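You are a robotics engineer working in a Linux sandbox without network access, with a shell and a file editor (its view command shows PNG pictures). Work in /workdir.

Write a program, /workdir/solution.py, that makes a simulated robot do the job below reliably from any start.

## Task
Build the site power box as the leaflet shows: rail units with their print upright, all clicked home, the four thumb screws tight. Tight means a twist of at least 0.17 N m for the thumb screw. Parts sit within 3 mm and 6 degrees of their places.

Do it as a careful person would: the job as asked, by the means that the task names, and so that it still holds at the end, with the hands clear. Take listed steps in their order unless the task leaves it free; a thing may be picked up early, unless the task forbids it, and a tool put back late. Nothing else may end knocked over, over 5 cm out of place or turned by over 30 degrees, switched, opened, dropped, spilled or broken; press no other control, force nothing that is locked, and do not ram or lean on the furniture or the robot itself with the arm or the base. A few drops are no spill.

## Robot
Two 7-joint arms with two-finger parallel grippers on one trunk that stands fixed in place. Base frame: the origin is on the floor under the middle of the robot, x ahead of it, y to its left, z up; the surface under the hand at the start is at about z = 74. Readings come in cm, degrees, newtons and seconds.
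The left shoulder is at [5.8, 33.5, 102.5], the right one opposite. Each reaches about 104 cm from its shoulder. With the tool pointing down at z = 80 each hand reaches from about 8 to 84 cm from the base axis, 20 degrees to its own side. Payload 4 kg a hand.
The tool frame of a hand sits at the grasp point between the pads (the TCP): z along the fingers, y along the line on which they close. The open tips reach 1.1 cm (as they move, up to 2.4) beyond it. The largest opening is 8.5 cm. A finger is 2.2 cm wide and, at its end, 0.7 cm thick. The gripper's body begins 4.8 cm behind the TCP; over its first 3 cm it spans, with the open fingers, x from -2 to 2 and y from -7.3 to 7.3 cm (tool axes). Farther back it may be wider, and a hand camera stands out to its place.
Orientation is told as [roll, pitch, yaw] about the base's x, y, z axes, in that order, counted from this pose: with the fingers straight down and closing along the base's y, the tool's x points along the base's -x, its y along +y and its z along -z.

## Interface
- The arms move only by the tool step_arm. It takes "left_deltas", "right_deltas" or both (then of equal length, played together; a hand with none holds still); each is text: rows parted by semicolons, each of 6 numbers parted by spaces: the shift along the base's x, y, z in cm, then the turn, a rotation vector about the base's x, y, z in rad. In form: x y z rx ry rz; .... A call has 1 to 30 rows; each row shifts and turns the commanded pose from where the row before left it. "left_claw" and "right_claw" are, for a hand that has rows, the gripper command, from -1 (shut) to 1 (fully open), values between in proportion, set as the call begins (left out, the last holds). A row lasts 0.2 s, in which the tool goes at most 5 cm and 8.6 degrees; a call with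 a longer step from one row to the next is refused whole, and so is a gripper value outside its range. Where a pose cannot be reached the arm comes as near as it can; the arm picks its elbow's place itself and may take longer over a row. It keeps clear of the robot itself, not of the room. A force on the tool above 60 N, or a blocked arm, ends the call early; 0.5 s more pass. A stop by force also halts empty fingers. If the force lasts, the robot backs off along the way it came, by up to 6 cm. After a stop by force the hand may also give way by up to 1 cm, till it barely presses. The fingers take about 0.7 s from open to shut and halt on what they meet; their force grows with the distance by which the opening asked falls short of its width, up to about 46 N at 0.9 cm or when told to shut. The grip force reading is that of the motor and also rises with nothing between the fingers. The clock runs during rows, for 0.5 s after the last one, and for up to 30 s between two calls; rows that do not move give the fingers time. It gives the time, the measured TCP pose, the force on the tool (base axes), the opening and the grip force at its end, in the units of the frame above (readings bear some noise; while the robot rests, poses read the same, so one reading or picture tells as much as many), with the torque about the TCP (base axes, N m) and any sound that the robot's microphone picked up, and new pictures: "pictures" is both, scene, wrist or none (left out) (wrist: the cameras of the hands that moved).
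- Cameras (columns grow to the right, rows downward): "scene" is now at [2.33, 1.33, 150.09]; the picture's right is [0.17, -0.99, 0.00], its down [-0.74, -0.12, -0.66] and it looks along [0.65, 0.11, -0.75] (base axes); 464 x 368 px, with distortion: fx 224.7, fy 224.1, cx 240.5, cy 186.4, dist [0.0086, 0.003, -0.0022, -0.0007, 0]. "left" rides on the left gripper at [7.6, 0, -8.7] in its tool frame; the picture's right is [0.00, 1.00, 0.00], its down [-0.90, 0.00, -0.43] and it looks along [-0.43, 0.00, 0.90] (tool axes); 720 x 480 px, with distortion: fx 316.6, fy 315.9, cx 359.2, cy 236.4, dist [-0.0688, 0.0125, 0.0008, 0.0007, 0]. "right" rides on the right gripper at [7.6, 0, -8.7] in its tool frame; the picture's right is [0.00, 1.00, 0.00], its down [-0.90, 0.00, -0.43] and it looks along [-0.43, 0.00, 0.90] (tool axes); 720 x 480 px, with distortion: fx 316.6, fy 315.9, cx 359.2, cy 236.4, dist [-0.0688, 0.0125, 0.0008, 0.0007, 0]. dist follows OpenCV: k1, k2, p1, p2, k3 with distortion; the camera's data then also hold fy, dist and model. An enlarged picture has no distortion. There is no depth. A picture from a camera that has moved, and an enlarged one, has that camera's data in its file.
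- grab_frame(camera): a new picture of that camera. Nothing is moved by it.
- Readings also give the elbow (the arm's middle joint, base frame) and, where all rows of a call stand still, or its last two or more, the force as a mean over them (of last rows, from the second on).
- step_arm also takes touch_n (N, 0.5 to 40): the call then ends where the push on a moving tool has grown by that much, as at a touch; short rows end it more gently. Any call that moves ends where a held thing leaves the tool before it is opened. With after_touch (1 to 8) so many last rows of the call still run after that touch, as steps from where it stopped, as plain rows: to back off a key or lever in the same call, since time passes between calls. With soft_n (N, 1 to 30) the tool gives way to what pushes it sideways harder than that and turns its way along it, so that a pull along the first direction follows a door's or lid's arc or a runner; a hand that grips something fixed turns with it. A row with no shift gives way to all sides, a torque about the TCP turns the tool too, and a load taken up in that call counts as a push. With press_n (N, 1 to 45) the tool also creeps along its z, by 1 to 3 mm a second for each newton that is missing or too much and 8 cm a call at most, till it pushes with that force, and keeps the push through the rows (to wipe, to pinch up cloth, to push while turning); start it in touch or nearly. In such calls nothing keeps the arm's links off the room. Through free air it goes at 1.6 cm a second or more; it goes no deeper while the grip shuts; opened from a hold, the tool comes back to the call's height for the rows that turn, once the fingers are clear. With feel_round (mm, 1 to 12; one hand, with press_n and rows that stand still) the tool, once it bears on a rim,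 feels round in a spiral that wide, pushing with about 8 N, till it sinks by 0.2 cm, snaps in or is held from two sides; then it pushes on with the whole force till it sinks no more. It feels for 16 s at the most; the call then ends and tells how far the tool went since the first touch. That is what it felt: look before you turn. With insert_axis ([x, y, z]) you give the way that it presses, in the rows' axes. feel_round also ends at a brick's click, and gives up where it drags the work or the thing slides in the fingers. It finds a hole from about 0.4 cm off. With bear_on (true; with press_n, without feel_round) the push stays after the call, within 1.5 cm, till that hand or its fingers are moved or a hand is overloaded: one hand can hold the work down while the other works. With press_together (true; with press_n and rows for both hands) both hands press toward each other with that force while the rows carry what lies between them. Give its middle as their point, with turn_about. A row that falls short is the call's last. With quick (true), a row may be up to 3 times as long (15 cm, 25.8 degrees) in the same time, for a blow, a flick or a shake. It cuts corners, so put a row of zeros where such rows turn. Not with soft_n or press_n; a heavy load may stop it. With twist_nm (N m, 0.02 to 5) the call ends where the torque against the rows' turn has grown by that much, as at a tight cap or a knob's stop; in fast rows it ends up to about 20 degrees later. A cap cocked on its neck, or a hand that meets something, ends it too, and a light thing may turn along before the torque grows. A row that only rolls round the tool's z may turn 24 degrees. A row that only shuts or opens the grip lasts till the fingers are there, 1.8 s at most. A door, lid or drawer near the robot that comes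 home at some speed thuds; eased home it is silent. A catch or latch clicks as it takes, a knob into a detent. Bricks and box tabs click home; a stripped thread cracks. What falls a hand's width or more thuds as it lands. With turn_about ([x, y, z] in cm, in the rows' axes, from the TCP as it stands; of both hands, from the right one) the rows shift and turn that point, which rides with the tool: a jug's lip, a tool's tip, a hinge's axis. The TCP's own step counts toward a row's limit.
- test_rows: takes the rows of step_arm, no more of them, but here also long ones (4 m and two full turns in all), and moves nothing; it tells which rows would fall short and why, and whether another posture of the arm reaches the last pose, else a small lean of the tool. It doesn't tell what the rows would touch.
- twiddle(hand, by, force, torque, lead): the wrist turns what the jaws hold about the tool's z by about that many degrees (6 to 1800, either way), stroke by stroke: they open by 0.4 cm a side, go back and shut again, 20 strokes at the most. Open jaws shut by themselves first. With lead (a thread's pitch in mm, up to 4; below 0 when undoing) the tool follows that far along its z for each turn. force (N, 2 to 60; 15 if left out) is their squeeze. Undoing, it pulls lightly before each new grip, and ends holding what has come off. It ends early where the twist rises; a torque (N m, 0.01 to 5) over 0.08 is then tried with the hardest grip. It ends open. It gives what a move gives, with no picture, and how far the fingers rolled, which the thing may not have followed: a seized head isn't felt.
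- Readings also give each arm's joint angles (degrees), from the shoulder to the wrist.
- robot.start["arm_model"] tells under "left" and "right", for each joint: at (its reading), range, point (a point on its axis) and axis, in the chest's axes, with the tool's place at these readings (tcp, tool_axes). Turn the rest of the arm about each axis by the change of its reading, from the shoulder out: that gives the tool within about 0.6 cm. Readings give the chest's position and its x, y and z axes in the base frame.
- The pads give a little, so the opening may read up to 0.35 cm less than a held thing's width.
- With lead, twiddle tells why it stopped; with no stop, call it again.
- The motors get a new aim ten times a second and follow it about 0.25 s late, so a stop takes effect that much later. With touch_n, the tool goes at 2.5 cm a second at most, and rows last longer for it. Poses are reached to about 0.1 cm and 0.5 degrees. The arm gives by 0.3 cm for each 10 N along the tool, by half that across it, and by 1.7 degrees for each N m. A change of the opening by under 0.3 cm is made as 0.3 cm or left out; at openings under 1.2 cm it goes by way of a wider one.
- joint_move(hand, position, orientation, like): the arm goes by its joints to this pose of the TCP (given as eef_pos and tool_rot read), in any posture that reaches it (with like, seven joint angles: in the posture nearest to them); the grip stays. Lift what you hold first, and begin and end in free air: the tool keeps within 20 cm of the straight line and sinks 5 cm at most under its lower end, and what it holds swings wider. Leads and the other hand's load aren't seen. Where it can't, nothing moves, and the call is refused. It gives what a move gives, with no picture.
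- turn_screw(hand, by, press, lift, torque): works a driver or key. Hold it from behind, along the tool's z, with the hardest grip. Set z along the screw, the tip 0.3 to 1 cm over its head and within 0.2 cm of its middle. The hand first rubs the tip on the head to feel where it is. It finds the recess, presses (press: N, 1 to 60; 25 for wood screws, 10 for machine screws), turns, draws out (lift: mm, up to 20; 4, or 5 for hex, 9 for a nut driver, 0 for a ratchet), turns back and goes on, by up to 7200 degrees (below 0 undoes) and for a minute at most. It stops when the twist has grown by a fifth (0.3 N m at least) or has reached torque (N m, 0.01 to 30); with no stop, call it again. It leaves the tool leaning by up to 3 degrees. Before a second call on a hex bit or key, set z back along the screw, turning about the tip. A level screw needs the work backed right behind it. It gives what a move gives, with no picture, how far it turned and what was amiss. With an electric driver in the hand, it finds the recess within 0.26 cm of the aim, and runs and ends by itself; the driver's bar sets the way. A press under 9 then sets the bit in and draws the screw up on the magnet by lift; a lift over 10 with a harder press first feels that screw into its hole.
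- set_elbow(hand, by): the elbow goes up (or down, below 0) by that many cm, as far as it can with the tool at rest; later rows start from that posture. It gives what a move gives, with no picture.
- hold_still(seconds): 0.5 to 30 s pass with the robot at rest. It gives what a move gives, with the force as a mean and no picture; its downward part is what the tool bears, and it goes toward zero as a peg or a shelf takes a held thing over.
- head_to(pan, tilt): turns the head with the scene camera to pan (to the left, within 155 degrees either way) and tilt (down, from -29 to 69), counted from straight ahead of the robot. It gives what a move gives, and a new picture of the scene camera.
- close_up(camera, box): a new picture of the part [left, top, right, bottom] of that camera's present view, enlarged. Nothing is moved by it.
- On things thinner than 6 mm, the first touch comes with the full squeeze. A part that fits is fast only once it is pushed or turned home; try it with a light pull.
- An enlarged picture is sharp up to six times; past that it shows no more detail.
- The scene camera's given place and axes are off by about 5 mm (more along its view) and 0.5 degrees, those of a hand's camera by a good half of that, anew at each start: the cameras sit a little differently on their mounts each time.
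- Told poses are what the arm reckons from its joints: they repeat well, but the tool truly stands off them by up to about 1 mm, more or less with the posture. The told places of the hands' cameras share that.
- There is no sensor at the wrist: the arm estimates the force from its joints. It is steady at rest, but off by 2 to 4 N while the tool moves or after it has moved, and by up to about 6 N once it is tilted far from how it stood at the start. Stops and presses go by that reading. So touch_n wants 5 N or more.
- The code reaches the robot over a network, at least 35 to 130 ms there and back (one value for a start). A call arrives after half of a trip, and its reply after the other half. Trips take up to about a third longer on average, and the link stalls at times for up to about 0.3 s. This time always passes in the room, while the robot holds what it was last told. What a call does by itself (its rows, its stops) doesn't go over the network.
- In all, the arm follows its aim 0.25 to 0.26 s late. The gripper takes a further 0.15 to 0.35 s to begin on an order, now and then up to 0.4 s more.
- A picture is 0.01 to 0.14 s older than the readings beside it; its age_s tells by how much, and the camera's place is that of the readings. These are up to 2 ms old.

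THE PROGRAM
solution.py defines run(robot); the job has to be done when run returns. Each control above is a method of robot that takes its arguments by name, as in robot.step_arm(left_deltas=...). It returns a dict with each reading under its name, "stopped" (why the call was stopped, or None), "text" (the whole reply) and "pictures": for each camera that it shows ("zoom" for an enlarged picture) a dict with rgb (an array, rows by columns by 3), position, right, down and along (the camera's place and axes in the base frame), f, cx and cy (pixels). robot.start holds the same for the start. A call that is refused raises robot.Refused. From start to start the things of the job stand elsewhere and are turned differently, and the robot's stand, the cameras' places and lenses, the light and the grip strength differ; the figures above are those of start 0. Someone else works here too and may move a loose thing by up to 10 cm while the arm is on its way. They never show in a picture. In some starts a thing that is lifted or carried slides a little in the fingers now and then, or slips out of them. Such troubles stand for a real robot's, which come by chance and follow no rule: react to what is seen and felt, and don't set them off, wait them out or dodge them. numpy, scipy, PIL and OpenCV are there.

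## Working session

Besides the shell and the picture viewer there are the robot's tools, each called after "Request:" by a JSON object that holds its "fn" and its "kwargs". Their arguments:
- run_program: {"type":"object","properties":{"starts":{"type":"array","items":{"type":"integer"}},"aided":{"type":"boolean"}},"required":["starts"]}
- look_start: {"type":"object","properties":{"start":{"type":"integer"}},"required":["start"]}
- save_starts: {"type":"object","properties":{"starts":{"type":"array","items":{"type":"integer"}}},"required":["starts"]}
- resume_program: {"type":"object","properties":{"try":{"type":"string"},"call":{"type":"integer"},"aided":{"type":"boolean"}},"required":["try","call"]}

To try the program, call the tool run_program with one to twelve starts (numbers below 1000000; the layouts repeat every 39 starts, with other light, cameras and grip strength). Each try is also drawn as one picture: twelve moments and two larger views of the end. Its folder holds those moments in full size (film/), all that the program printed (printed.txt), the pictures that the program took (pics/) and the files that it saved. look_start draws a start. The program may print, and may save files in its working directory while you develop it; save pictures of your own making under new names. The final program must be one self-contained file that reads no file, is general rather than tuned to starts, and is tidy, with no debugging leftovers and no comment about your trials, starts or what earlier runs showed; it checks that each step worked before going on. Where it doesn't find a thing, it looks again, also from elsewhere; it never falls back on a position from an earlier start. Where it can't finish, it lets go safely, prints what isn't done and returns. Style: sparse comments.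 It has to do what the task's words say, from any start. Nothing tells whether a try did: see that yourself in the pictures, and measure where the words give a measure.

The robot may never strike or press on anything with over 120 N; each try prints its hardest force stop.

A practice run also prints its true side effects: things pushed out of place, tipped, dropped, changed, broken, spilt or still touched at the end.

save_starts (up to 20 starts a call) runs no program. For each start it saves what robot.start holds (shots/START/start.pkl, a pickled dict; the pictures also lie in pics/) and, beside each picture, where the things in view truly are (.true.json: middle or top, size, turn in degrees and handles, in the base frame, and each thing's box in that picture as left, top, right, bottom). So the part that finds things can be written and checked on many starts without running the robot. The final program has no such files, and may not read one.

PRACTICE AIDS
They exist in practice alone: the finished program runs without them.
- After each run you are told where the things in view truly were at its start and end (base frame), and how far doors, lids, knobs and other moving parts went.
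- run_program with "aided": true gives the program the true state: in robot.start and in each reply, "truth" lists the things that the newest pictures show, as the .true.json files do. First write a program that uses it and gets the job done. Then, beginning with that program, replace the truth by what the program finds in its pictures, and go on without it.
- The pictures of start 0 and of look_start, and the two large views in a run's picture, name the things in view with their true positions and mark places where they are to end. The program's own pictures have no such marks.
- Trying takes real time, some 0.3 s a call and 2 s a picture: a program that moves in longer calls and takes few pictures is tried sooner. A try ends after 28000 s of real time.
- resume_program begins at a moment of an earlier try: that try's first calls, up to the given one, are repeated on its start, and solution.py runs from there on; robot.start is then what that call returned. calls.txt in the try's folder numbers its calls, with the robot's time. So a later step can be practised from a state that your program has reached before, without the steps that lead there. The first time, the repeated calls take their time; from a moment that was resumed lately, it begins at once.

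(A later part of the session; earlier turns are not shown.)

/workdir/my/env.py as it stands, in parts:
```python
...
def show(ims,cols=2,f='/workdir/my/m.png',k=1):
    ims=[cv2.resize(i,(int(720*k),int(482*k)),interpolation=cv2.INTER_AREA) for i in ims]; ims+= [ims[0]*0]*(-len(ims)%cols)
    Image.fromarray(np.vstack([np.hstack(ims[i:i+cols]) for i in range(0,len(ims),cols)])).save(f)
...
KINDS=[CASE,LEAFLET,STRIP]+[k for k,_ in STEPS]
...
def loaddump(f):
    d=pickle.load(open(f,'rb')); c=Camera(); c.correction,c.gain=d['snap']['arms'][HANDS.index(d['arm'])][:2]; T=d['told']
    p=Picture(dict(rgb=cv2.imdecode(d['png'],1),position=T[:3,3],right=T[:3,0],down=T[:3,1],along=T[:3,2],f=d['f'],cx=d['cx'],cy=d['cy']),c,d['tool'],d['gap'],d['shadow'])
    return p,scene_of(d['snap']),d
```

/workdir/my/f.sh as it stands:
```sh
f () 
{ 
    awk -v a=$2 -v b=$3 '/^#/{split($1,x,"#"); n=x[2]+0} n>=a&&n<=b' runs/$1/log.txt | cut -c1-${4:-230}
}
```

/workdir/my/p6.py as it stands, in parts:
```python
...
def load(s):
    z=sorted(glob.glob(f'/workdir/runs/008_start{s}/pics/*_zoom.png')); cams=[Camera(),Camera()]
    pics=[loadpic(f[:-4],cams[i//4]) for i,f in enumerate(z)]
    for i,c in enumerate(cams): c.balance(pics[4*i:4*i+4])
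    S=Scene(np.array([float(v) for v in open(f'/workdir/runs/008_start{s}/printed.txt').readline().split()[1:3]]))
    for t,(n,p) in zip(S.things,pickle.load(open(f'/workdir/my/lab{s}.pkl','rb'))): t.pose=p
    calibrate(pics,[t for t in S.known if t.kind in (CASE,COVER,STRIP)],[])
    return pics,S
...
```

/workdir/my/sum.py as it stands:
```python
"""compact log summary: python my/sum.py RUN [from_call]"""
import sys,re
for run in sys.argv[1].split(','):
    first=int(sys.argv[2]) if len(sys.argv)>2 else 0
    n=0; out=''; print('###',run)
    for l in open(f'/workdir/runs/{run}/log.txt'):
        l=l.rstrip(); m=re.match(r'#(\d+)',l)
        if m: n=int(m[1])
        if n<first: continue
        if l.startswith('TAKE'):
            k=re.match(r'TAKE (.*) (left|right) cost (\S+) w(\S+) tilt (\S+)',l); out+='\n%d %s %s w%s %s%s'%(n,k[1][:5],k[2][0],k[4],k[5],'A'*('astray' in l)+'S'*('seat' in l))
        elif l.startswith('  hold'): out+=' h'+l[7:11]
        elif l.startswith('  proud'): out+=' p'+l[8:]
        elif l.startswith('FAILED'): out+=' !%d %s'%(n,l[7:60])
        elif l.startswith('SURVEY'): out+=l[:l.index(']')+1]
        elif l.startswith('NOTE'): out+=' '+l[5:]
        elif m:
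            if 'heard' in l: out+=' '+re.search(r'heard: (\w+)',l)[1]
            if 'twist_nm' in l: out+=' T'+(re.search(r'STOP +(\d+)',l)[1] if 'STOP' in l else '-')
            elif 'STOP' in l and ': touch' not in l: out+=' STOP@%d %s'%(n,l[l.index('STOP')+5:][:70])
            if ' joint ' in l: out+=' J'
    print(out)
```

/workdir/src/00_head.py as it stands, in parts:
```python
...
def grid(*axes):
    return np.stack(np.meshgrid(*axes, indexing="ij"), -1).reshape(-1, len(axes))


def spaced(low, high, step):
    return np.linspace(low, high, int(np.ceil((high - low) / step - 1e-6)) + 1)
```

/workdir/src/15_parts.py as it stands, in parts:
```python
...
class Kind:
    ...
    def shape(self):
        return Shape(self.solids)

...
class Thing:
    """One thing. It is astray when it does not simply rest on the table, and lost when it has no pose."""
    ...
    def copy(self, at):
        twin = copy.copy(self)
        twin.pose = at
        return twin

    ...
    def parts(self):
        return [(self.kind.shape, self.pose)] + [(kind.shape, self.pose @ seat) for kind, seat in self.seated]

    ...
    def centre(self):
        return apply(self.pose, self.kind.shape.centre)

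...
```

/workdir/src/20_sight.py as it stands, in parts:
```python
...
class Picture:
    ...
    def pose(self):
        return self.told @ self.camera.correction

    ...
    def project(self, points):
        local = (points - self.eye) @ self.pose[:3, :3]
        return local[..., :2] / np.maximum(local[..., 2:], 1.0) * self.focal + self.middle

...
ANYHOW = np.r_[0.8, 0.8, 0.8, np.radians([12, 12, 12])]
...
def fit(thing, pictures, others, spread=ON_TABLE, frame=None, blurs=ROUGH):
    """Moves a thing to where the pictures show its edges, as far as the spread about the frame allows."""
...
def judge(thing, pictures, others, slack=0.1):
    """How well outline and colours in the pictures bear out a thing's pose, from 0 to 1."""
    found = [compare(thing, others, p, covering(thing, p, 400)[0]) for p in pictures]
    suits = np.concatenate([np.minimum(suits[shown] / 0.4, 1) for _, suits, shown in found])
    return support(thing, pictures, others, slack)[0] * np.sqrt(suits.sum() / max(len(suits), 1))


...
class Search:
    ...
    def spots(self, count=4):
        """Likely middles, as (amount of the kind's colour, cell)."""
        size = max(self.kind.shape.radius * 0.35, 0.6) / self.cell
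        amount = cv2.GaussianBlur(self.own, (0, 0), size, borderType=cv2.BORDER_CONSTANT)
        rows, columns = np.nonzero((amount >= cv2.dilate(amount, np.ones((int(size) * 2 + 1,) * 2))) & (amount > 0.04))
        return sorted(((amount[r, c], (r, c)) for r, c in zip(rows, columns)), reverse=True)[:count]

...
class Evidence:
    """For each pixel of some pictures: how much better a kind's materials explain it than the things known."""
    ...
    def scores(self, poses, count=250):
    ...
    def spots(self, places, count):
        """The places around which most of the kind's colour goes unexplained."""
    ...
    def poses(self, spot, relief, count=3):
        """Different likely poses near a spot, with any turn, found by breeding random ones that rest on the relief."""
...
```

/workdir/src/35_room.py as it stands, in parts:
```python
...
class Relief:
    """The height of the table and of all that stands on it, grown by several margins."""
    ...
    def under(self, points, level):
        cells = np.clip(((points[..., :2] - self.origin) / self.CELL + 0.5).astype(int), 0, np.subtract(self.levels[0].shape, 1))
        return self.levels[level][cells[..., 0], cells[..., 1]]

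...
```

Request:
{"fn": "run_program", "kwargs": {"starts": [41,45,51,54], "aided": true}}

```text
start 41: the program ran to its end; ended at 533 s after 262 calls; force stops 0; side effects: none; picture: runs/019_start41/film.png
truly, at the start (base frame, cm): power box case middle [55.9, -3.2, 76.7], turned -89.0 degrees; copper busbar middle [33.4, -30.4, 75.4], turned 92.0 degrees; cable gland middle [33.4, 3.8, 75.7], turned 146.0 degrees; power box cover middle [65.2, 34.9, 76.2], turned -161.0 degrees; main switch middle [57.8, -53.6, 75.8], turned -80.0 degrees; earth leakage trip middle [73.9, -32.1, 75.8], turned -97.0 degrees; surge arrester middle [67.7, -39.3, 77.0], turned -103.0 degrees; supply lamp middle [69.5, -48.4, 74.9], turned -170.0 degrees; circuit breaker middle [37.3, -54.0, 74.9], turned -20.0 degrees; circuit breaker middle [61.0, -24.5, 74.9], turned 97.0 degrees; circuit breaker middle [52.4, -30.3, 74.9], turned 45.0 degrees; neutral block middle [55.2, -40.4, 77.0], turned -69.0 degrees; earth block middle [46.9, -50.6, 74.9], turned -176.0 degrees; yellow site outlet middle [41.5, -21.4, 76.6], turned -20.0 degrees; blue site outlet middle [35.0, -11.1, 76.6], turned -65.0 degrees; blue site outlet middle [39.9, -37.8, 76.6], turned -85.0 degrees
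truly, at the end (base frame, cm): power box case middle [55.9, -3.2, 76.7], turned -89.0 degrees; copper busbar middle [55.2, -3.2, 76.0], turned 91.0 degrees; cable gland middle [55.6, 11.0, 77.7], turned 91.0 degrees; power box cover middle [65.2, 34.9, 76.2], turned -161.0 degrees; main switch middle [59.9, 6.6, 78.0], turned -89.0 degrees; earth leakage trip middle [60.0, 2.6, 78.0], turned -89.0 degrees; surge arrester middle [60.0, -0.5, 77.6], turned -89.0 degrees; supply lamp middle [67.3, -31.4, 77.0], turned 121.0 degrees; circuit breaker middle [37.3, -54.0, 74.9], turned -20.0 degrees; circuit breaker middle [61.0, -24.5, 74.9], turned 97.0 degrees; circuit breaker middle [52.4, -30.3, 74.9], turned 45.0 degrees; neutral block middle [55.2, -40.4, 77.0], turned -69.0 degrees; earth block middle [46.5, -50.9, 74.9], turned -171.0 degrees; yellow site outlet middle [41.5, -21.4, 76.6], turned -20.0 degrees; blue site outlet middle [35.0, -11.1, 76.6], turned -65.0 degrees; blue site outlet middle [39.9, -37.8, 76.6], turned -85.0 degrees
Stopped, as joint_move was refused: it found no way there; nothing moved.
Not done: supply lamp not fitted, circuit breaker not fitted, circuit breaker not fitted, circuit breaker not fitted, neutral block not fitted, earth block not fitted, yellow outlet not fitted, blue outlet not fitted, blue outlet not fitted, cover not fitted, thumb screw not tight, thumb screw not tight, thumb screw not tight, thumb screw not tight, window not fitted
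calls 251 cpu 131 real 600
calls 254 cpu 131 real 605

start 45: the program ran to its end; ended at 1175 s after 484 calls; force stops 0; side effects: none; picture: runs/019_start45/film.png
truly, at the start (base frame, cm): power box case middle [64.4, -2.7, 76.7], turned -89.0 degrees; copper busbar middle [44.2, 4.1, 75.4], turned -113.0 degrees; cable gland middle [48.9, 20.2, 75.7], turned 165.0 degrees; power box cover middle [68.3, 33.2, 76.2], turned -104.0 degrees; main switch middle [60.7, -49.3, 75.8], turned -18.0 degrees; earth leakage trip middle [62.9, -31.6, 75.8], turned -178.0 degrees; surge arrester middle [71.2, -44.5, 74.9], turned -4.0 degrees; supply lamp middle [84.8, -42.4, 74.9], turned -67.0 degrees; circuit breaker middle [60.0, -21.4, 77.4], turned -84.0 degrees; circuit breaker middle [55.3, -25.2, 77.4], turned -90.0 degrees; circuit breaker middle [75.5, -25.9, 74.9], turned -163.0 degrees; neutral block middle [46.3, -44.5, 74.9], turned -60.0 degrees; earth block middle [56.9, -41.1, 74.9], turned -98.0 degrees; yellow site outlet middle [79.8, -15.8, 76.6], turned 180.0 degrees; blue site outlet middle [47.0, -13.7, 76.6], turned -36.0 degrees; blue site outlet middle [45.0, -27.0, 77.9], turned -76.0 degrees
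truly, at the end (base frame, cm): power box case middle [64.5, -2.7, 76.7], turned -89.0 degrees; copper busbar middle [63.7, -2.7, 76.0], turned 91.0 degrees; cable gland middle [64.1, 11.5, 77.7], turned -89.0 degrees; power box cover middle [68.3, 33.2, 76.2], turned -104.0 degrees; main switch middle [68.4, 7.1, 78.0], turned -89.0 degrees; earth leakage trip middle [59.1, -33.5, 78.0], turned -89.0 degrees; surge arrester middle [71.2, -44.5, 74.9], turned -4.0 degrees; supply lamp middle [84.8, -42.4, 74.9], turned -67.0 degrees; circuit breaker middle [59.9, -21.4, 77.4], turned -84.0 degrees; circuit breaker middle [55.3, -25.2, 77.4], turned -90.0 degrees; circuit breaker middle [75.7, -26.1, 74.9], turned -159.0 degrees; neutral block middle [46.3, -44.5, 74.9], turned -60.0 degrees; earth block middle [56.9, -41.1, 74.9], turned -98.0 degrees; yellow site outlet middle [79.8, -15.8, 76.6], turned 180.0 degrees; blue site outlet middle [47.0, -13.7, 76.6], turned -36.0 degrees; blue site outlet middle [45.0, -27.0, 77.9], turned -76.0 degrees
Stopped, as the fingers did not close on the earth leakage trip.
Not done: earth leakage trip not fitted, surge arrester not fitted, supply lamp not fitted, circuit breaker not fitted, circuit breaker not fitted, circuit breaker not fitted, neutral block not fitted, earth block not fitted, yellow outlet not fitted, blue outlet not fitted, blue outlet not fitted, cover not fitted, thumb screw not tight, thumb screw not tight, thumb screw not tight, thumb screw not tight, window not fitted
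calls 481 cpu 370 real 1214
calls 484 cpu 370 real 1219

start 51: the program ran to its end; ended at 2380 s after 1090 calls; force stops 0; side effects: none; picture: runs/019_start51/film.png
truly, at the start (base frame, cm): power box case middle [64.9, -8.4, 76.7], turned -90.0 degrees; copper busbar middle [46.7, -7.1, 75.4], turned -90.0 degrees; cable gland middle [68.4, 15.9, 75.7], turned 160.0 degrees; power box cover middle [78.4, 31.8, 76.2], turned -4.0 degrees; main switch middle [49.8, -44.5, 75.8], turned -102.0 degrees; earth leakage trip middle [47.7, -33.9, 75.8], turned 170.0 degrees; surge arrester middle [83.3, -33.5, 77.0], turned -60.0 degrees; supply lamp middle [83.9, -47.8, 74.9], turned -103.0 degrees; circuit breaker middle [49.3, -58.0, 74.9], turned -114.0 degrees; circuit breaker middle [79.9, -15.1, 74.9], turned -161.0 degrees; circuit breaker middle [59.0, -34.9, 77.4], turned 151.0 degrees; neutral block middle [69.5, -37.1, 74.9], turned 78.0 degrees; earth block middle [62.0, -46.8, 77.0], turned -93.0 degrees; yellow site outlet middle [50.8, -24.3, 77.9], turned -88.0 degrees; blue site outlet middle [60.1, -55.7, 76.6], turned -72.0 degrees; blue site outlet middle [69.7, -56.1, 76.6], turned -30.0 degrees
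truly, at the end (base frame, cm): power box case middle [65.0, -8.3, 76.7], turned -90.0 degrees; copper busbar middle [64.4, -8.4, 76.0], turned 90.0 degrees; cable gland middle [65.1, 5.9, 77.7], turned 90.0 degrees; power box cover middle [65.0, -8.3, 81.0], turned -90.0 degrees; main switch middle [69.2, 1.3, 78.0], turned -90.0 degrees; earth leakage trip middle [69.2, -2.7, 78.0], turned -90.0 degrees; surge arrester middle [69.2, -5.8, 77.6], turned -90.0 degrees; supply lamp middle [69.2, -8.0, 77.6], turned -90.0 degrees; circuit breaker middle [69.2, -12.4, 78.0], turned -90.0 degrees; circuit breaker middle [69.2, -14.6, 78.0], turned -90.0 degrees; circuit breaker middle [69.2, -10.2, 78.0], turned -90.0 degrees; neutral block middle [69.2, -16.8, 77.6], turned -90.0 degrees; earth block middle [69.2, -19.0, 77.6], turned -90.0 degrees; yellow site outlet middle [59.6, -0.7, 78.5], turned -90.0 degrees; blue site outlet middle [59.6, -8.3, 78.5], turned -90.0 degrees; blue site outlet middle [59.6, -15.9, 78.5], turned -90.0 degrees
Stopped, as the fingers did not close on the thumb screw.
Not done: thumb screw not tight, thumb screw not tight, window not fitted
calls 1086 cpu 539 real 2574
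calls 1089 cpu 540 real 2578

start 54: the program ran to its end; ended at 2343 s after 1060 calls; force stops 0; side effects: power screw3 on the floor; picture: runs/019_start54/film.png
truly, at the start (base frame, cm): power box case middle [55.0, 10.0, 76.7], turned -90.0 degrees; copper busbar middle [33.8, 7.4, 75.4], turned 74.0 degrees; cable gland middle [39.2, 24.5, 75.7], turned 10.0 degrees; power box cover middle [64.8, 45.6, 76.2], turned -161.0 degrees; main switch middle [69.8, -19.9, 75.8], turned -124.0 degrees; earth leakage trip middle [66.9, -40.9, 75.8], turned -5.0 degrees; surge arrester middle [51.4, -22.9, 74.9], turned -141.0 degrees; supply lamp middle [65.9, -28.9, 77.0], turned -66.0 degrees; circuit breaker middle [69.8, 11.8, 74.9], turned 1.0 degrees; circuit breaker middle [57.6, -37.5, 74.9], turned -85.0 degrees; circuit breaker middle [46.3, -41.3, 74.9], turned -23.0 degrees; neutral block middle [36.2, -39.0, 74.9], turned 82.0 degrees; earth block middle [36.6, -18.3, 74.9], turned 90.0 degrees; yellow site outlet middle [39.8, -10.6, 77.9], turned -81.0 degrees; blue site outlet middle [51.1, -10.6, 76.6], turned 97.0 degrees; blue site outlet middle [34.7, -27.7, 76.6], turned -104.0 degrees
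truly, at the end (base frame, cm): power box case middle [54.9, 10.1, 76.7], turned -89.0 degrees; copper busbar middle [54.1, 10.3, 76.7], turned -89.0 degrees; cable gland middle [54.7, 24.4, 77.7], turned -89.0 degrees; power box cover middle [54.9, 10.1, 81.0], turned -89.0 degrees; main switch middle [59.0, 19.8, 78.0], turned -89.0 degrees; earth leakage trip middle [59.0, 15.8, 78.0], turned -89.0 degrees; surge arrester middle [59.1, 12.7, 77.6], turned -90.0 degrees; supply lamp middle [59.1, 10.5, 77.6], turned -89.0 degrees; circuit breaker middle [59.2, 3.9, 78.0], turned -89.0 degrees; circuit breaker middle [59.1, 8.3, 78.0], turned -89.0 degrees; circuit breaker middle [59.1, 6.1, 78.0], turned -89.0 degrees; neutral block middle [59.2, 1.7, 77.6], turned -89.0 degrees; earth block middle [59.2, -0.5, 77.6], turned -89.0 degrees; yellow site outlet middle [49.4, 17.6, 78.5], turned -90.0 degrees; blue site outlet middle [49.6, 2.4, 78.5], turned -89.0 degrees; blue site outlet middle [49.5, 10.0, 78.5], turned -89.0 degrees
Stopped, as the fingers did not close on the thumb screw.
Not done: thumb screw not tight, thumb screw not tight, window not fitted
calls 1057 cpu 503 real 2601
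calls 1060 cpu 504 real 2607
```

```bash
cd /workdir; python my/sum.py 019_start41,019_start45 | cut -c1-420
```

```text
### 019_start41
 JSURVEY lost []
31 cable l w3.4 0/0S h0.70 p-0.00
44 busba l w1.0 15/15S h0.77 p0.14
58 main  r w4.5 30/60 h0.98
70 main  r w4.5 0/0S INJECT 7/16 !79 injected drop lost@79 main  0.92 hunt@86 main  0.76 [ 58.9 -10.7  77.6] z[ 1. -0.  0.]A e[-0.1 -0.  -0.1] 6s
88 main  l w4.5 60/30A h0.80
101 main  r w4.5 0/0S h0.95 p0.13 snap
114 earth r w4.5 30/60 h0.98
126 earth r w4.5 0/0S h0.96 p0.16 snap
139 surge r w4.5 0/0S h0.99 p0.12 snap
152 suppl r w4.5 45/45 !158 joint_move was refused: it found no way there; nothin J
172 suppl r w4.5 30/60 !178 joint_move was refused: it found no way there; nothin h0.68
190 suppl r w4.5 45/45 h0.80
202 suppl r w4.5 0/0S !208 joint_move was refused: it found no way there; nothin h0.95
216 suppl r w4.5 0/0S !222 joint_move was refused: it found no way there; nothin h0.95
234 suppl r w4.5 0/0S !240 joint_move was refused: it found no way there; nothin h0.95 J
### 019_start45
SURVEY lost []
27 cable l w3.4 0/0S INJECT 10/16 !36 injected drop lost@36 cable 0.92 hunt@43 cable 0.92 [65.7 17.1 75.8] z[-1. -0.  0.]A e[-0.1 -0.1  0.1] 5s !42 no way to take the cable gland !48 no way to take the cable gland !48 no way to take the cable gland
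54 cable l w3.8 2/-1A !60 the fingers did not close on the cable gland
61 cable l w3.8 2/-1A h0.86 lost@72 cable 0.86 hunt@78 cable 0.94 [50.  18.9 75.8] z[-1.  0.  0.]A e[-0.1 -0.2  0.1] 5s
80 cable r w3.8 45/45A h0.93
93 cable l w3.4 0/0S h0.64 p-0.02
106 busba l w1.0 0/0S h0.82 p0.07
120 main  r w4.5 0/0 h0.84
132 main  r w4.5 60/30 h0.94
145 main  l w4.5 0/0S h0.90 p0.12 snap
159 earth r w8.0 30/60 h0.97
172 earth r w4.5 15/15S INJECT 3/11 !181 injected drop lost@181 earth 0.97 hunt@188 earth 0.49 - 5s J hunt@234 earth 0.93 [ 71.6 -22.9  78. ] z[ 0. -1.  0.]A e[ 0.  -0.1 -0. ] 4s lost@236 thumb 0.14 search@238 thumb:0.66[ 68 -29  75]
239 earth r w3.6 16/-1A h0.96 lost@250 earth 0.96 hunt@256 earth 0.38 - 3s J J J hunt@306 earth 0.49 - 6s J hunt@314 earth 0.34 - 5s hunt@320 earth 0.25 - 5s hunt@326 earth 0.26 - 4s hunt@332 earth 0.25 - 5s J hunt@340 earth 0.58 [ 38.  -32.8  77.1] z[-0.3 -0.  -1. ]A e[-18.9   8.3   2.2] 4s
341 earth r w3.6 10/-1A !347 the fingers did not close on the earth leakage trip lost@351 earth 0.00 J hunt@359 earth 0.11 - 4s J J hunt@407 earth 0.55 - 5s J hunt@415 earth 0.43 - 5s hunt@421 earth 0.24 - 5s hunt@427 earth 0.25 - 5s hunt@433 earth 0.25 - 5s back@435 earth 0.55 lost@437 earth 0.12 hunt@443 earth 0.11 - 4s back@445 earth 0.63 J
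448 earth r w3.6 6/-1A !454 the fingers did not close on the earth leakage trip
455 earth r w3.6 36/-1A !461 the fingers did not close on the earth leakage trip
466 earth r w3.6 51/-1A !472 the fingers did not close on the earth leakage trip
473 earth r w3.6 52/-1A !479 the fingers did not close on the earth leakage trip
```

```bash
cd /workdir; python my/sum.py 019_start51,019_start54 | cut -c1-420
```

```text
### 019_start51
SURVEY lost []
27 cable l w3.4 0/0S INJECT 17/17 !36 injected drop lost@36 cable 0.97 hunt@43 cable 0.56 [65.1  5.8 77.8] z[-0.2 -0.5  0.8]A e[ 0.2 -0.1  0.1] 6s
45 cable r w3.8 33/30A !52 the fingers did not close on the cable gland
58 cable l w3.8 33/0A h0.54 h0.51
73 cable l w3.4 0/0S !79 the fingers did not close on the cable gland lost@81 cable 0.39 search@83 cable:0.93[66 14 76]
84 cable l w3.4 0/0S h0.60 p-0.03
98 busba r w1.0 0/0S h0.60 p0.09
111 main  r w4.5 30/60 h0.97
123 main  r w4.5 15/15S INJECT 15/15 !132 injected drop lost@132 main  0.92 hunt@141 main  0.90 [69.3  1.2 78.2] z[ 0. -0.  1.]A e[ 0.2 -0.1  0.1] 6s
143 main  l w3.6 15/15AS snap
152 earth r w4.5 0/0 h0.95
164 earth r w4.5 60/30 h0.98
176 earth r w4.5 15/15S INJECT 27/27 !185 injected drop lost@185 earth 0.89 hunt@194 earth 0.81 [69.7 -2.8 78.4] z[ 0.  -0.1  1. ]A e[ 0.1 -0.1  0.1] 5s
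195 earth r w4.5 17/15AS h0.90 p0.13 snap
211 surge r w4.5 30/30 h0.99
223 surge r w4.5 0/0S INJECT 6/8 !232 injected drop lost@232 surge 0.97 hunt@241 surge 0.85 [69.3 -6.7 78. ] z[-0.3 -0.   1. ]A e[ 0.1 -0.1  0.1] 6s
242 surge r w4.5 17/0AS h0.99 p0.11 snap
255 suppl r w4.4 15/15 h1.00
267 suppl r w4.5 45/45 h0.85
279 suppl r w4.5 0/0S INJECT 3/29 !288 injected drop lost@288 suppl 0.82 search@291 suppl:0.94[ 73 -29  75]
292 suppl r w4.5 30/60 h0.85
304 suppl r w4.5 0/0S h0.96 snap p0.01
317 circu r w4.5 0/0S h0.99 p0.17 snap
330 circu r w4.5 60/30 h0.98
342 circu r w4.5 0/0S h0.97 p0.15 snap
355 circu r w8.0 15/15 h0.71
367 circu r w4.5 45/45 h0.88
379 circu r w4.5 0/0S h0.93 p0.17 snap
392 neutr r w4.5 30/60 !398 joint_move was refused: it found no way there; nothin h1.00
406 neutr r w4.5 30/60 h0.96
418 neutr r w4.5 0/0S h0.92 p0.12 snap
431 earth r w4.5 0/0S INJECT 9/9 !440 injected drop lost@440 earth 0.92 hunt@447 earth 0.96 [ 69.2 -19.1  77.8] z[0. 0. 1.]A e[ 0.1 -0.1  0.1] 5s
448 earth r w4.5 2/0AS snap
456 yello r w4.4 0/0S h0.87 p0.07 snap
469 blue  r w4.4 35/45 h0.89
481 blue  r w4.4 0/0S INJECT 26/26 !490 injected drop lost@490 blue  0.92 hunt@497 blue  0.78 [59.6 -8.3 78.7] z[-0. -0.  1.]A e[ 0.1 -0.   0.1] 7s
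499 blue  l w4.4 0/0AS snap
508 blue  r w4.4 20/60 h0.85
520 blue  r w4.4 0/0S h0.93 p0.08 snap
534 cover l w1.3 15/15S INJECT 14/16 !543 injected drop lost@543 cover 0.89 hunt@551 cover 0.94 [65.  -8.4 81.2] z[-0.  0.  1.]A e[ 0.1 -0.   0.2] 8s
552 cover r w1.3 0/0AS h0.99 p-0.00
564 thumb r w2.2 45/45S INJECT 1/20 !573 injected drop lost@573 thumb 0.70 search@576 thumb:0.74[ 66 -26  75]
577 thumb r w2.2 45/45S h0.97 p-0.07 stroke right 9 0.0 T2
650 thumb r w2.2 45/45S INJECT 13/18 !659 injected drop lost@659 thumb 0.91 search@662 thumb:0.63[ 78 -28  75]
663 thumb r w2.2 30/60S J h0.97 p0.07 stroke right 9 0.0 T2
738 thumb r w2.2 15/15 h0.68
751 thumb r w2.2 30/60S !757 the fingers did not close on the thumb screw
758 thumb r w2.2 45/45S !764 the fingers did not close on the thumb screw lost@770 thumb 0.06 search@770 thumb:0.57[ 79 -27  76]
772 thumb l w2.2 45/45S INJECT 15/15 !781 injected drop lost@781 thumb 0.73 hunt@789 thumb 0.14 - 4s search@791 thumb:0.47[ 38 -37  75] lost@793 thumb 0.05 hunt@799 thumb 0.21 - 3s back@801 thumb 0.47 J lost@805 thumb 0.04 hunt@811 thumb 0.20 - 3s back@813 thumb 0.48 J lost@817 thumb 0.04 hunt@823 thumb 0.21 - 3s back@825 thumb 0.46 J lost@829 thumb 0.05 hunt@835 thumb 0.20 - 3s back@837 thumb 0.44 J lost@841 thumb 0
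1057 thumb r w2.2 45/45S !1063 the fingers did not close on the thumb screw
1071 thumb r w2.2 60/30S !1077 the fingers did not close on the thumb screw
1078 thumb r w2.2 30/60S !1084 the fingers did not close on the thumb screw
### 019_start54
SURVEY lost []
30 cable l w3.4 0/0S h0.53 p-0.03
44 busba r w1.0 0/0S h0.69 p0.70 p0.68
61 main  r w4.5 30/60 h0.93
74 main  l w4.5 15/15S INJECT 9/14 !83 injected drop lost@83 main  0.82 hunt@90 main  0.68 [57.7 16.2 80.1] z[-0.   0.9  0.4]A e[-0. -0.  0.] 7s
91 main  l w3.6 53/15AS h0.80 p0.07 snap J
107 earth r w4.5 0/0 h0.82
119 earth r w4.5 60/30 h0.95
131 earth r w4.5 15/15S INJECT 8/11 !140 injected drop lost@140 earth 0.90 hunt@148 earth 0.87 [58.7 12.3 77.6] z[-1.  0.  0.]A e[-0.1  0.1  0.1] 6s
149 earth l w4.5 31/60A h0.95
161 earth l w4.5 0/0S h0.99 p0.07 snap
175 surge r w4.5 30/60 J h0.94
189 surge r w4.5 15/15S INJECT 10/26 !198 injected drop lost@198 surge 0.92 search@201 surge:0.89[ 65 -21  75]
203 surge l w4.5 45/45 h0.94
215 surge l w4.5 0/0S h0.94 p0.05 snap
229 suppl r w4.5 0/0S INJECT 5/11 !238 injected drop lost@238 suppl 0.91 J search@243 suppl:0.78[ 58 -10  75]
244 suppl r w4.5 60/30 h0.83
257 suppl l w4.5 0/0S h0.98 snap p-0.05
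271 circu r w4.5 60/30 h0.92
283 circu r w4.5 0/0S h0.96 p0.09 snap
296 circu r w4.5 30/60 h0.86
308 circu r w4.5 0/0S h0.99 p0.06 snap
322 circu l w4.5 0/0 h0.99
334 circu l w4.5 60/30 h0.92
346 circu l w4.5 0/0S INJECT 9/9 !355 injected drop lost@355 circu 0.93 hunt@363 circu 0.88 [59.2  3.9 78.3] z[0. 0. 1.]A e[-0.   0.1  0.2] 7s
364 circu r w4.5 3/0AS snap
372 neutr r w4.5 30/60 h0.91
384 neutr r w4.5 0/0S h0.94 p0.08 snap
397 earth r w4.5 0/0 h1.00
410 earth r w4.5 60/30 h0.96
422 earth r w4.5 0/0S INJECT 6/9 !431 injected drop lost@431 earth 0.88 hunt@440 earth 0.96 [52.6 -2.6 78.6] z[-0.5  0.9 -0. ]A e[-0.  0.  0.] 5s
442 earth l w1.8 52/45A h0.98
455 earth l w4.5 0/0S h0.86 p-0.08 snap
468 yello l w4.4 0/0S h0.93 p-0.07 snap
482 blue  r w4.4 35/45 h0.92
495 blue  l w4.4 0/0S INJECT 2/7 !504 injected drop lost@504 blue  0.97 hunt@512 blue  0.75 [49.7  4.8 78.1] z[-0.8  0.  -0.6]A e[-0.   0.2 -0.3] 6s
514 blue  l w4.4 35/45 h0.89
527 blue  r w4.4 0/0S h0.95 p0.98 p0.96 p0.98 p0.97 p0.99 p0.33 h0.82 p0.87 p0.88 p0.85 p0.84 p0.86 p0.84 p0.83 h0.94 p1.14 p1.13 p0.94 p0.97 p0.94 p0.93 p0.91 !605 the blue outlet does not go into its place lost@608 blue  0.10 h0.91 hunt@620 blue  0.80 [49.5  0.6 77.6] z[ 0.9 -0.   0.5]A e[-0.1  0.3 -0.4] 6s
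622 blue  l w4.4 0/0S h0.96 p-0.08 snap
638 blue  r w4.4 18/45AS INJECT 1/13 !647 injected drop lost@647 blue  0.98 hunt@656 blue  0.73 [50.   0.5 77.7] z[0.9 0.  0.5]A e[-0.   0.2 -0.3] 5s
661 blue  r w4.4 18/45AS h0.88 p0.22 snap
675 cover l w1.3 0/0S h0.98 p-0.07
688 thumb l w2.2 30/60S J h0.96 p0.09 stroke left 9 0.0 T2
765 thumb r w2.2 30/60S INJECT 7/23 !774 injected drop lost@774 thumb 0.79 hunt@781 thumb 0.78 [65.8 -6.1 73.8] z[-0.1 -0.4  0.9]A  4s
782 thumb r w2.2 23/30AS h0.32 p-0.78 h0.63 h0.50 p-0.71 h0.52 p-0.64 !807 the thumb screw does not go into its place h0.61 lost@822 thumb 0.12 search@822 thumb:0.53[ 59 -10  76]
824 thumb l w2.2 0/0 h0.82
837 thumb r w2.2 30/60S J h0.97 p0.44 p0.82 p0.82 p0.38 p0.02 stroke right 9 0.0 T2
925 thumb l w2.2 15/15 h0.81
938 thumb l w2.2 45/45S INJECT 11/24 thud !947 injected drop lost@947 thumb 0.79 hunt@955 thumb 0.16 - 3s search@961 thumb:0.51[ 29 -29  75]
963 thumb l w2.2 15/15 !969 the fingers did not close on the thumb screw lost@975 thumb 0.31 hunt@980 thumb 0.33 - 2s search@986 thumb:0.50[ 29 -29  75] lost@989 thumb 0.31 hunt@994 thumb 0.34 - 2s search@1000 thumb:0.52[ 29 -29  75] lost@1003 thumb 0.26 hunt@1008 thumb 0.35 - 2s back@1014 thumb 0.61
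1016 thumb l w2.2 15/15 !1022 the fingers did not close on the thumb screw
1023 thumb l w2.2 15/15 !1029 the fingers did not close on the thumb screw
1040 thumb r w2.2 45/45 !1046 the fingers did not close on the thumb screw
1049 thumb r w2.2 45/45 !1055 the fingers did not close on the thumb screw
```

```bash
cd /workdir; . my/f.sh; f 019_start41 150 166 200; echo; f 019_start41 200 210 200;  echo; f 019_start51 392 400 200; grep -n "joint_move" runs/019_start41/calls.txt | cut -c1-260
```

```text
#150 346s step_ Rdeltas=1 Rclaw=0.31 | [60.02 -0.63 81.43] t0 F[-0. -2.  1.] g5.59  
#151 347s step_ Rdeltas=2 | [60.04 -0.62 83.89] t0 F[ 0. -1. -0.] g5.59  
== supply lamp at call 151 cpu 112 real 420
#152 354s step_ Rdeltas=16 Rclaw=1.0 | [ 63.83 -49.48  83.79] t45 F[ 0. -0.  1.] g8.48  
  look v153 odd [] supply 0.95 d0.20o e[-0.2 -0.   0. ]
TAKE supply lamp right cost 6.9 w4.5 tilt 45/45 [ 72.25 -47.89  74.9 ] t90 h-54  -> [ 67.2 -34.9  74. ] t0 h121
#154 356s step_ Rdeltas=2 Rclaw=0.31 | [ 65.76 -48.96  79.97] t45 F[ 1. -0.  2.] g5.59  
#155 358s step_ Rdeltas=2 touch_n=12 | [ 65.75 -49.04  76.69] t45 F[ 1. -1.  2.] g5.59  
#156 360s step_ Rdeltas=1 Rclaw=-1.0 | [ 65.74 -49.05  76.7 ] t45 F[ 1. -1.  2.] g4.52  
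#157 361s step_ Rdeltas=2 | [ 65.76 -49.03  78.21] t45 F[-0. -2. -2.] g4.52  
#158 363s step_ Rdeltas=8 | [ 50.02 -50.07 100.94] t45 F[ 4. -2. -1.] g4.52  
FAILED joint_move was refused: it found no way there; nothing moved
#159 365s step_ Rdeltas=2 | [ 49.97 -50.02 102.43] t45 F[ 1. -2. -1.] g4.52  
#160 366s step_ Rdeltas=1 | [ 49.97 -50.03 100.93] t45 F[ 1. -2.  2.] g4.52  
#161 367s step_ Rdeltas=2 | [ 49.95 -50.03 102.44] t45 F[ 1. -3. -1.] g4.52  
#162 368s step_ Rdeltas=1 | [ 50.   -50.04 100.96] t45 F[ 1. -1.  2.] g4.47  
#163 369s step_ Rdeltas=2 | [ 49.95 -50.02 102.4 ] t45 F[ 0. -0. -2.] g4.47  
#164 370s step_ Rdeltas=1 | [ 49.96 -50.   100.92] t45 F[ 1. -1.  1.] g4.47  
#165 381s step_ Rdeltas=14 touch_n=10 | [ 50.1  -50.01  76.86] t45 F[ 1. -2. -1.] g4.47 STOP  14 : touch 
#166 382s step_ Rdeltas=2 touch_n=10 | [ 50.01 -50.05  76.71] t45 F[ 1. -1.  2.] g4.47 STOP  1 : touch 

#200 446s step_ Rdeltas=1 Rclaw=0.31 | [ 59.38 -43.76  80.8 ] t46 F[ 1. -1.  2.] g5.59  
#201 447s step_ Rdeltas=2 | [ 59.35 -43.85  83.15] t46 F[ 1. -1.  0.] g5.59  
== supply lamp at call 201 cpu 123 real 521
#202 449s step_ Rdeltas=8 Rclaw=1.0 | [ 60.29 -45.45  88.81] t0 F[-0. -2.  0.] g8.48  
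  look v203 odd [] circui 0.80 d0.01o e[-0.1  0.   0. ]; neutra 0.95 d0.08o e[-0.2 -0.1  0. ]; earth  0.95 d0.03 e[-0.2 -0.   0. ]; supply 0.75 d0.05o e[-0.2 -0.   0. ]
TAKE supply lamp right cost 1.1 w4.5 tilt 0/0 [ 60.22 -45.45  74.  ] t0 h121  -> seat
#204 451s step_ Rdeltas=2 Rclaw=0.31 | [ 60.08 -45.34  84.01] t0 F[ 1. -2.  1.] g5.59  
#205 453s step_ Rdeltas=2 touch_n=12 | [ 60.19 -45.41  80.79] t0 F[ 1. -3.  1.] g5.59  
#206 454s step_ Rdeltas=1 Rclaw=-1.0 | [ 60.2  -45.4   80.82] t0 F[ 1. -3.  1.] g4.47  
#207 456s step_ Rdeltas=2 | [ 60.24 -45.35  82.3 ] t0 F[ 1. -3. -2.] g4.47  
#208 458s step_ Rdeltas=7 | [ 42.01 -50.01 100.97] t0 F[-1. -2. -1.] g4.47  
FAILED joint_move was refused: it found no way there; nothing moved
#209 459s step_ Rdeltas=2 | [ 42.03 -49.99 102.54] t0 F[ 1. -1. -1.] g4.47  
#210 462s step_ Rdeltas=9 | [ 67.2  -31.31  82.71] t0 F[ 1. -1.  0.] g4.47  
  look v211 odd [] circui 0.90 d0.06o e[-0.2 -0.1  0. ]; circui 0.59 d0.00o e[-0.1  0.   0. ]; neutra 0.88 d0.03o e[-0.2 -0.1  0. ]
  hold 0.95 [-0.03  0.15  0.06] [-0.2  0.7 -0.1] e[-0.1 -0.  -0. ]

#392 806s step_ Rdeltas=7 Rclaw=1.0 | [ 70.62 -32.05  84.14] t30 F[-1.  2.  1.] g8.53  
  look v393 odd [] neutra 0.99 d0.04o e[-0.  0.  0.]; earth  0.94 d0.09o e[ 0. -0.  0.]; thumb  0.80 d0.05o 
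TAKE neutral block right cost 7.5 w4.5 tilt 30/60 [ 68.85 -40.04  74.9 ] t90 h-166  -> [ 70.2 -38.6  74. ] t0 h150
#394 808s step_ Rdeltas=2 Rclaw=0.31 | [ 70.28 -33.39  80.03] t30 F[-0.  1.  1.] g5.60  
#395 810s step_ Rdeltas=2 touch_n=12 | [ 70.31 -33.48  76.62] t30 F[-1.  1.  2.] g5.60  
#396 811s step_ Rdeltas=1 Rclaw=-1.0 | [ 70.3  -33.49  76.62] t30 F[-0.  1.  3.] g4.48  
#397 812s step_ Rdeltas=2 | [ 70.32 -33.44  78.18] t30 F[-2.  1. -1.] g4.48  
#398 815s step_ Rdeltas=10 | [ 41.94 -35.04 101.03] t30 F[-0.  0. -1.] g4.48  
FAILED joint_move was refused: it found no way there; nothing moved
#399 816s step_ Rdeltas=2 | [ 41.96 -35.   102.56] t30 F[ 0.  0. -2.] g4.48  
#400 819s step_ Rdeltas=8 | [ 61.56 -31.94  78.8 ] t30 F[-1.  0.  0.] g4.48  
  look v401 odd [] earth  0.98 d0.01o e[ 0. -0.  0.]
  hold 1.00 [-0.07  0.03 -0.03] [-0.1  0.1  0.1] e[0. 0. 0.]
9:9 21.4 s joint_move
171:171 398.4 s joint_move
250:250 525.5 s joint_move
```

```bash
cd /workdir; cat > my/h1.py <<'E'
import sys
exec(open('/workdir/my/env.py').read())
def loadhunt(run,n):
    h=pickle.load(open(f'/workdir/runs/{run}/h{n:03d}.pkl','rb')); L=[loaddump(f'/workdir/runs/{run}/p{c:03d}.pkl') for c in h['calls']]
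    S=L[-1][1]; t=next(t for t in S.lost if t.kind is KINDS[h['kind']])
    return S,t,[l[0] for l in L],h['around'],L[-1][2]['truth'],h
if __name__=='__main__':
    ims=[]
    for a in sys.argv[1:]:
        run,n=a.split(':'); S,t,P,around,tr,h=loadhunt(run if '_' in run else '019_start'+run,int(n))
        for p in P:
            im=p.rgb.copy(); cv2.circle(im,tuple(p.project(np.r_[around[:2],76]).astype(int)),8,(255,0,255),2); ims.append(im)
        ims+=[ims[0]*0]*(3-len(P)); print(a,around.round(1))
    show(ims,3,k=.7)
E
python my/h1.py 45:188 45:256 51:789 54:781
```

```text
45:188 [67.2 -7.8 92.6]
45:256 [ 60.5 -33.6  78.2]
51:789 [ 57.1 -21.6  90.5]
54:781 [62.4 -5.8 90.1]
```

View /workdir/my/m.png

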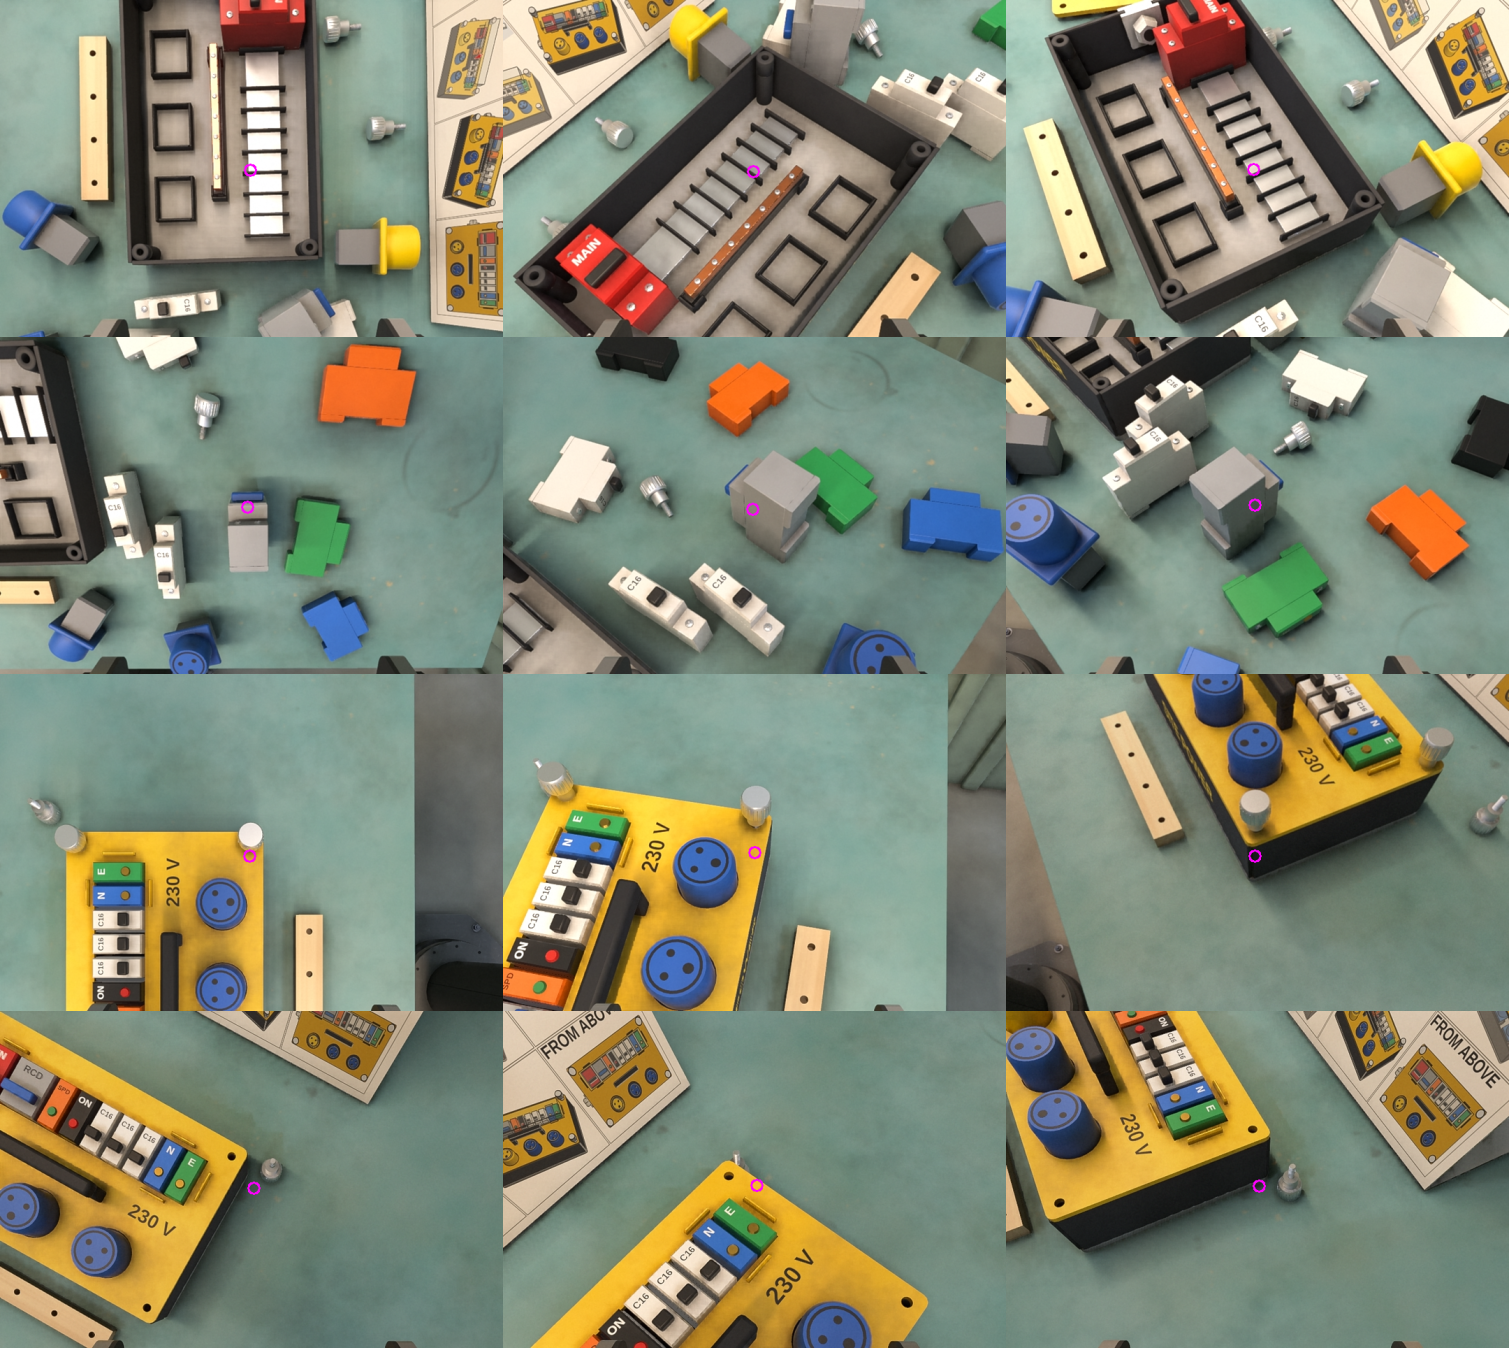

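```bash
cd /workdir; cat > my/h2.py <<'E'
import sys
exec(open('/workdir/my/h1.py').read().split("if __name__")[0])
np.set_printoptions(precision=2,suppress=True)
ims=[]
for a in sys.argv[1:]:
    run,n=a.split(':'); S,t,P,around,tr,h=loadhunt('019_start'+run,int(n)); kind=t.kind; known=S.parts()
    relief,ev=Relief(S.table,known),Evidence(kind,P,known)
    for g,_ in ev.maps:
        v=g[kind.colour]; ims.append(np.uint8(np.clip(np.stack([-v,v,v*0],-1)*100,0,255)))
    places = around + grid(spaced(-20, 20, 0.6), spaced(-20, 20, 0.6), [0]); places[:, 2] = relief.under(places, 0) + min(kind.shape.centre[2], 2)
    for spot in ev.spots(places,3):
        for at in ev.poses(spot,relief):
            g=Thing(kind,at); s=ev.scores(at[None])[0]; c=g.centre; fit(g,P,known,ANYHOW)
            print(a,spot,'|',c,at[2,:3],'%.2f'%s,'->',g.centre,g.pose[2,:3],'%.2f'%judge(g,P,known),'%.2f'%ev.scores(g.pose[None])[0])
show(ims,3,k=.6)
E
python my/h2.py 45:256 51:789 54:781
```

```text
45:256 [ 58.45 -33.32  76.12] | [ 58.24 -33.6   78.89] [ 0.09 -0.15  0.98] 1.03 -> [ 57.49 -33.65  79.71] [-0.   -0.15  0.99] 0.36 0.72
45:256 [ 58.45 -33.32  76.12] | [ 58.59 -33.68  78.35] [0.11 0.29 0.95] 1.01 -> [ 58.12 -33.51  79.31] [-0.06  0.22  0.97] 0.25 0.80
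45:256 [ 62.63 -29.74  76.12] | [ 58.64 -33.58  77.92] [-0.14 -0.38  0.92] 0.89 -> [ 57.93 -33.78  78.43] [-0.04 -0.5   0.87] 0.32 0.79
45:256 [ 62.63 -29.74  76.12] | [ 58.85 -33.52  78.36] [-0.06 -0.33  0.94] 0.85 -> [ 58.25 -33.73  79.67] [-0.04 -0.24  0.97] 0.23 0.70
45:256 [ 62.63 -29.74  76.12] | [ 58.61 -34.21  78.17] [-0.4  -0.85  0.34] 0.85 -> [ 58.5  -33.79  78.64] [-0.41 -0.87  0.28] 0.18 0.78
45:256 [ 62.63 -36.9   76.12] | [ 58.49 -33.6   78.4 ] [0.08 0.2  0.98] 1.03 -> [ 58.58 -33.74  79.32] [0.05 0.38 0.92] 0.24 0.74
45:256 [ 62.63 -36.9   76.12] | [ 58.24 -33.48  79.05] [ 0.09 -0.24  0.97] 1.01 -> [ 58.31 -33.73  79.11] [ 0.04 -0.34  0.94] 0.26 0.92
51:789 [ 37.07 -20.74  76.03] | [ 37.33 -20.89  75.79] [-0.43 -0.18  0.89] 1.73 -> [ 38.1  -21.05  75.64] [-0.48 -0.05  0.87] 0.11 1.66
51:789 [ 37.07 -20.74  76.03] | [ 37.69 -21.    76.31] [-0.4  -0.21  0.89] 1.73 -> [ 38.32 -21.27  76.12] [-0.46 -0.06  0.89] 0.11 1.67
51:789 [ 37.07 -20.74  76.03] | [ 37.12 -20.5   75.31] [-0.44 -0.19  0.88] 1.72 -> [ 37.05 -20.47  75.46] [-0.34 -0.32  0.89] 0.06 1.69
51:789 [ 37.07 -18.36  76.03] | [ 37.39 -20.65  75.85] [-0.38 -0.17  0.91] 1.73 -> [ 38.18 -21.03  75.79] [-0.44 -0.11  0.89] 0.11 1.65
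51:789 [ 37.07 -18.36  76.03] | [ 37.09 -20.51  75.28] [-0.47 -0.12  0.87] 1.72 -> [ 37.   -20.47  75.47] [-0.42 -0.21  0.89] 0.05 1.68
51:789 [ 37.07 -18.36  76.03] | [ 37.51 -20.56  75.92] [-0.5  -0.18  0.85] 1.71 -> [ 38.1  -20.91  75.63] [-0.43  0.02  0.9 ] 0.10 1.64
51:789 [ 37.07 -23.13  76.03] | [ 37.5  -20.99  76.08] [-0.39 -0.17  0.91] 1.73 -> [ 38.25 -21.25  75.96] [-0.5  -0.05  0.87] 0.11 1.65
51:789 [ 37.07 -23.13  76.03] | [ 37.64 -20.95  76.19] [-0.45  0.02  0.89] 1.71 -> [ 38.16 -21.02  75.74] [-0.45  0.11  0.89] 0.12 1.62
54:781 [65.12 -6.73 76.03] | [65.59 -6.35 74.78] [-0.25 -0.49  0.83] 1.05 -> [65.76 -6.15 73.82] [-0.07 -0.38  0.92] 0.76 0.80
54:781 [65.12 -6.73 76.03] | [65.37 -6.38 74.96] [-0.14 -0.48  0.86] 1.03 -> [65.74 -6.16 73.81] [ 0.16 -0.31  0.94] 0.74 0.79
54:781 [77.06  2.82 77.52] | [77.14  2.81 77.36] [-0.04 -0.62  0.78] 0.32 -> [77.34  2.93 77.17] [-0.07 -0.64  0.76] 0.24 0.30
54:781 [77.06  2.82 77.52] | [77.27  3.48 77.52] [ 0.06 -0.77  0.64] 0.31 -> [77.2   3.19 77.2 ] [-0.02 -0.74  0.67] 0.27 0.22
54:781 [77.06  2.82 77.52] | [76.89  2.37 77.54] [ 0.23 -0.31  0.92] 0.30 -> [76.86  2.05 77.76] [ 0.12 -0.18  0.98] 0.30 0.17
54:781 [59.74  9.39 82.49] | [59.86  7.73 82.02] [ 0.83  0.55 -0.12] -0.07 -> [59.89  7.87 81.37] [ 0.86  0.43 -0.29] 0.58 -0.15
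54:781 [59.74  9.39 82.49] | [59.66  7.99 82.58] [ 0.37  0.43 -0.82] -0.07 -> [59.7   8.8  81.66] [ 0.26  0.55 -0.79] 0.58 -0.26
54:781 [59.74  9.39 82.49] | [59.93  7.92 82.07] [ 0.68  0.5  -0.54] -0.08 -> [59.99  8.28 81.03] [ 0.57  0.62 -0.55] 0.53 -0.10
```

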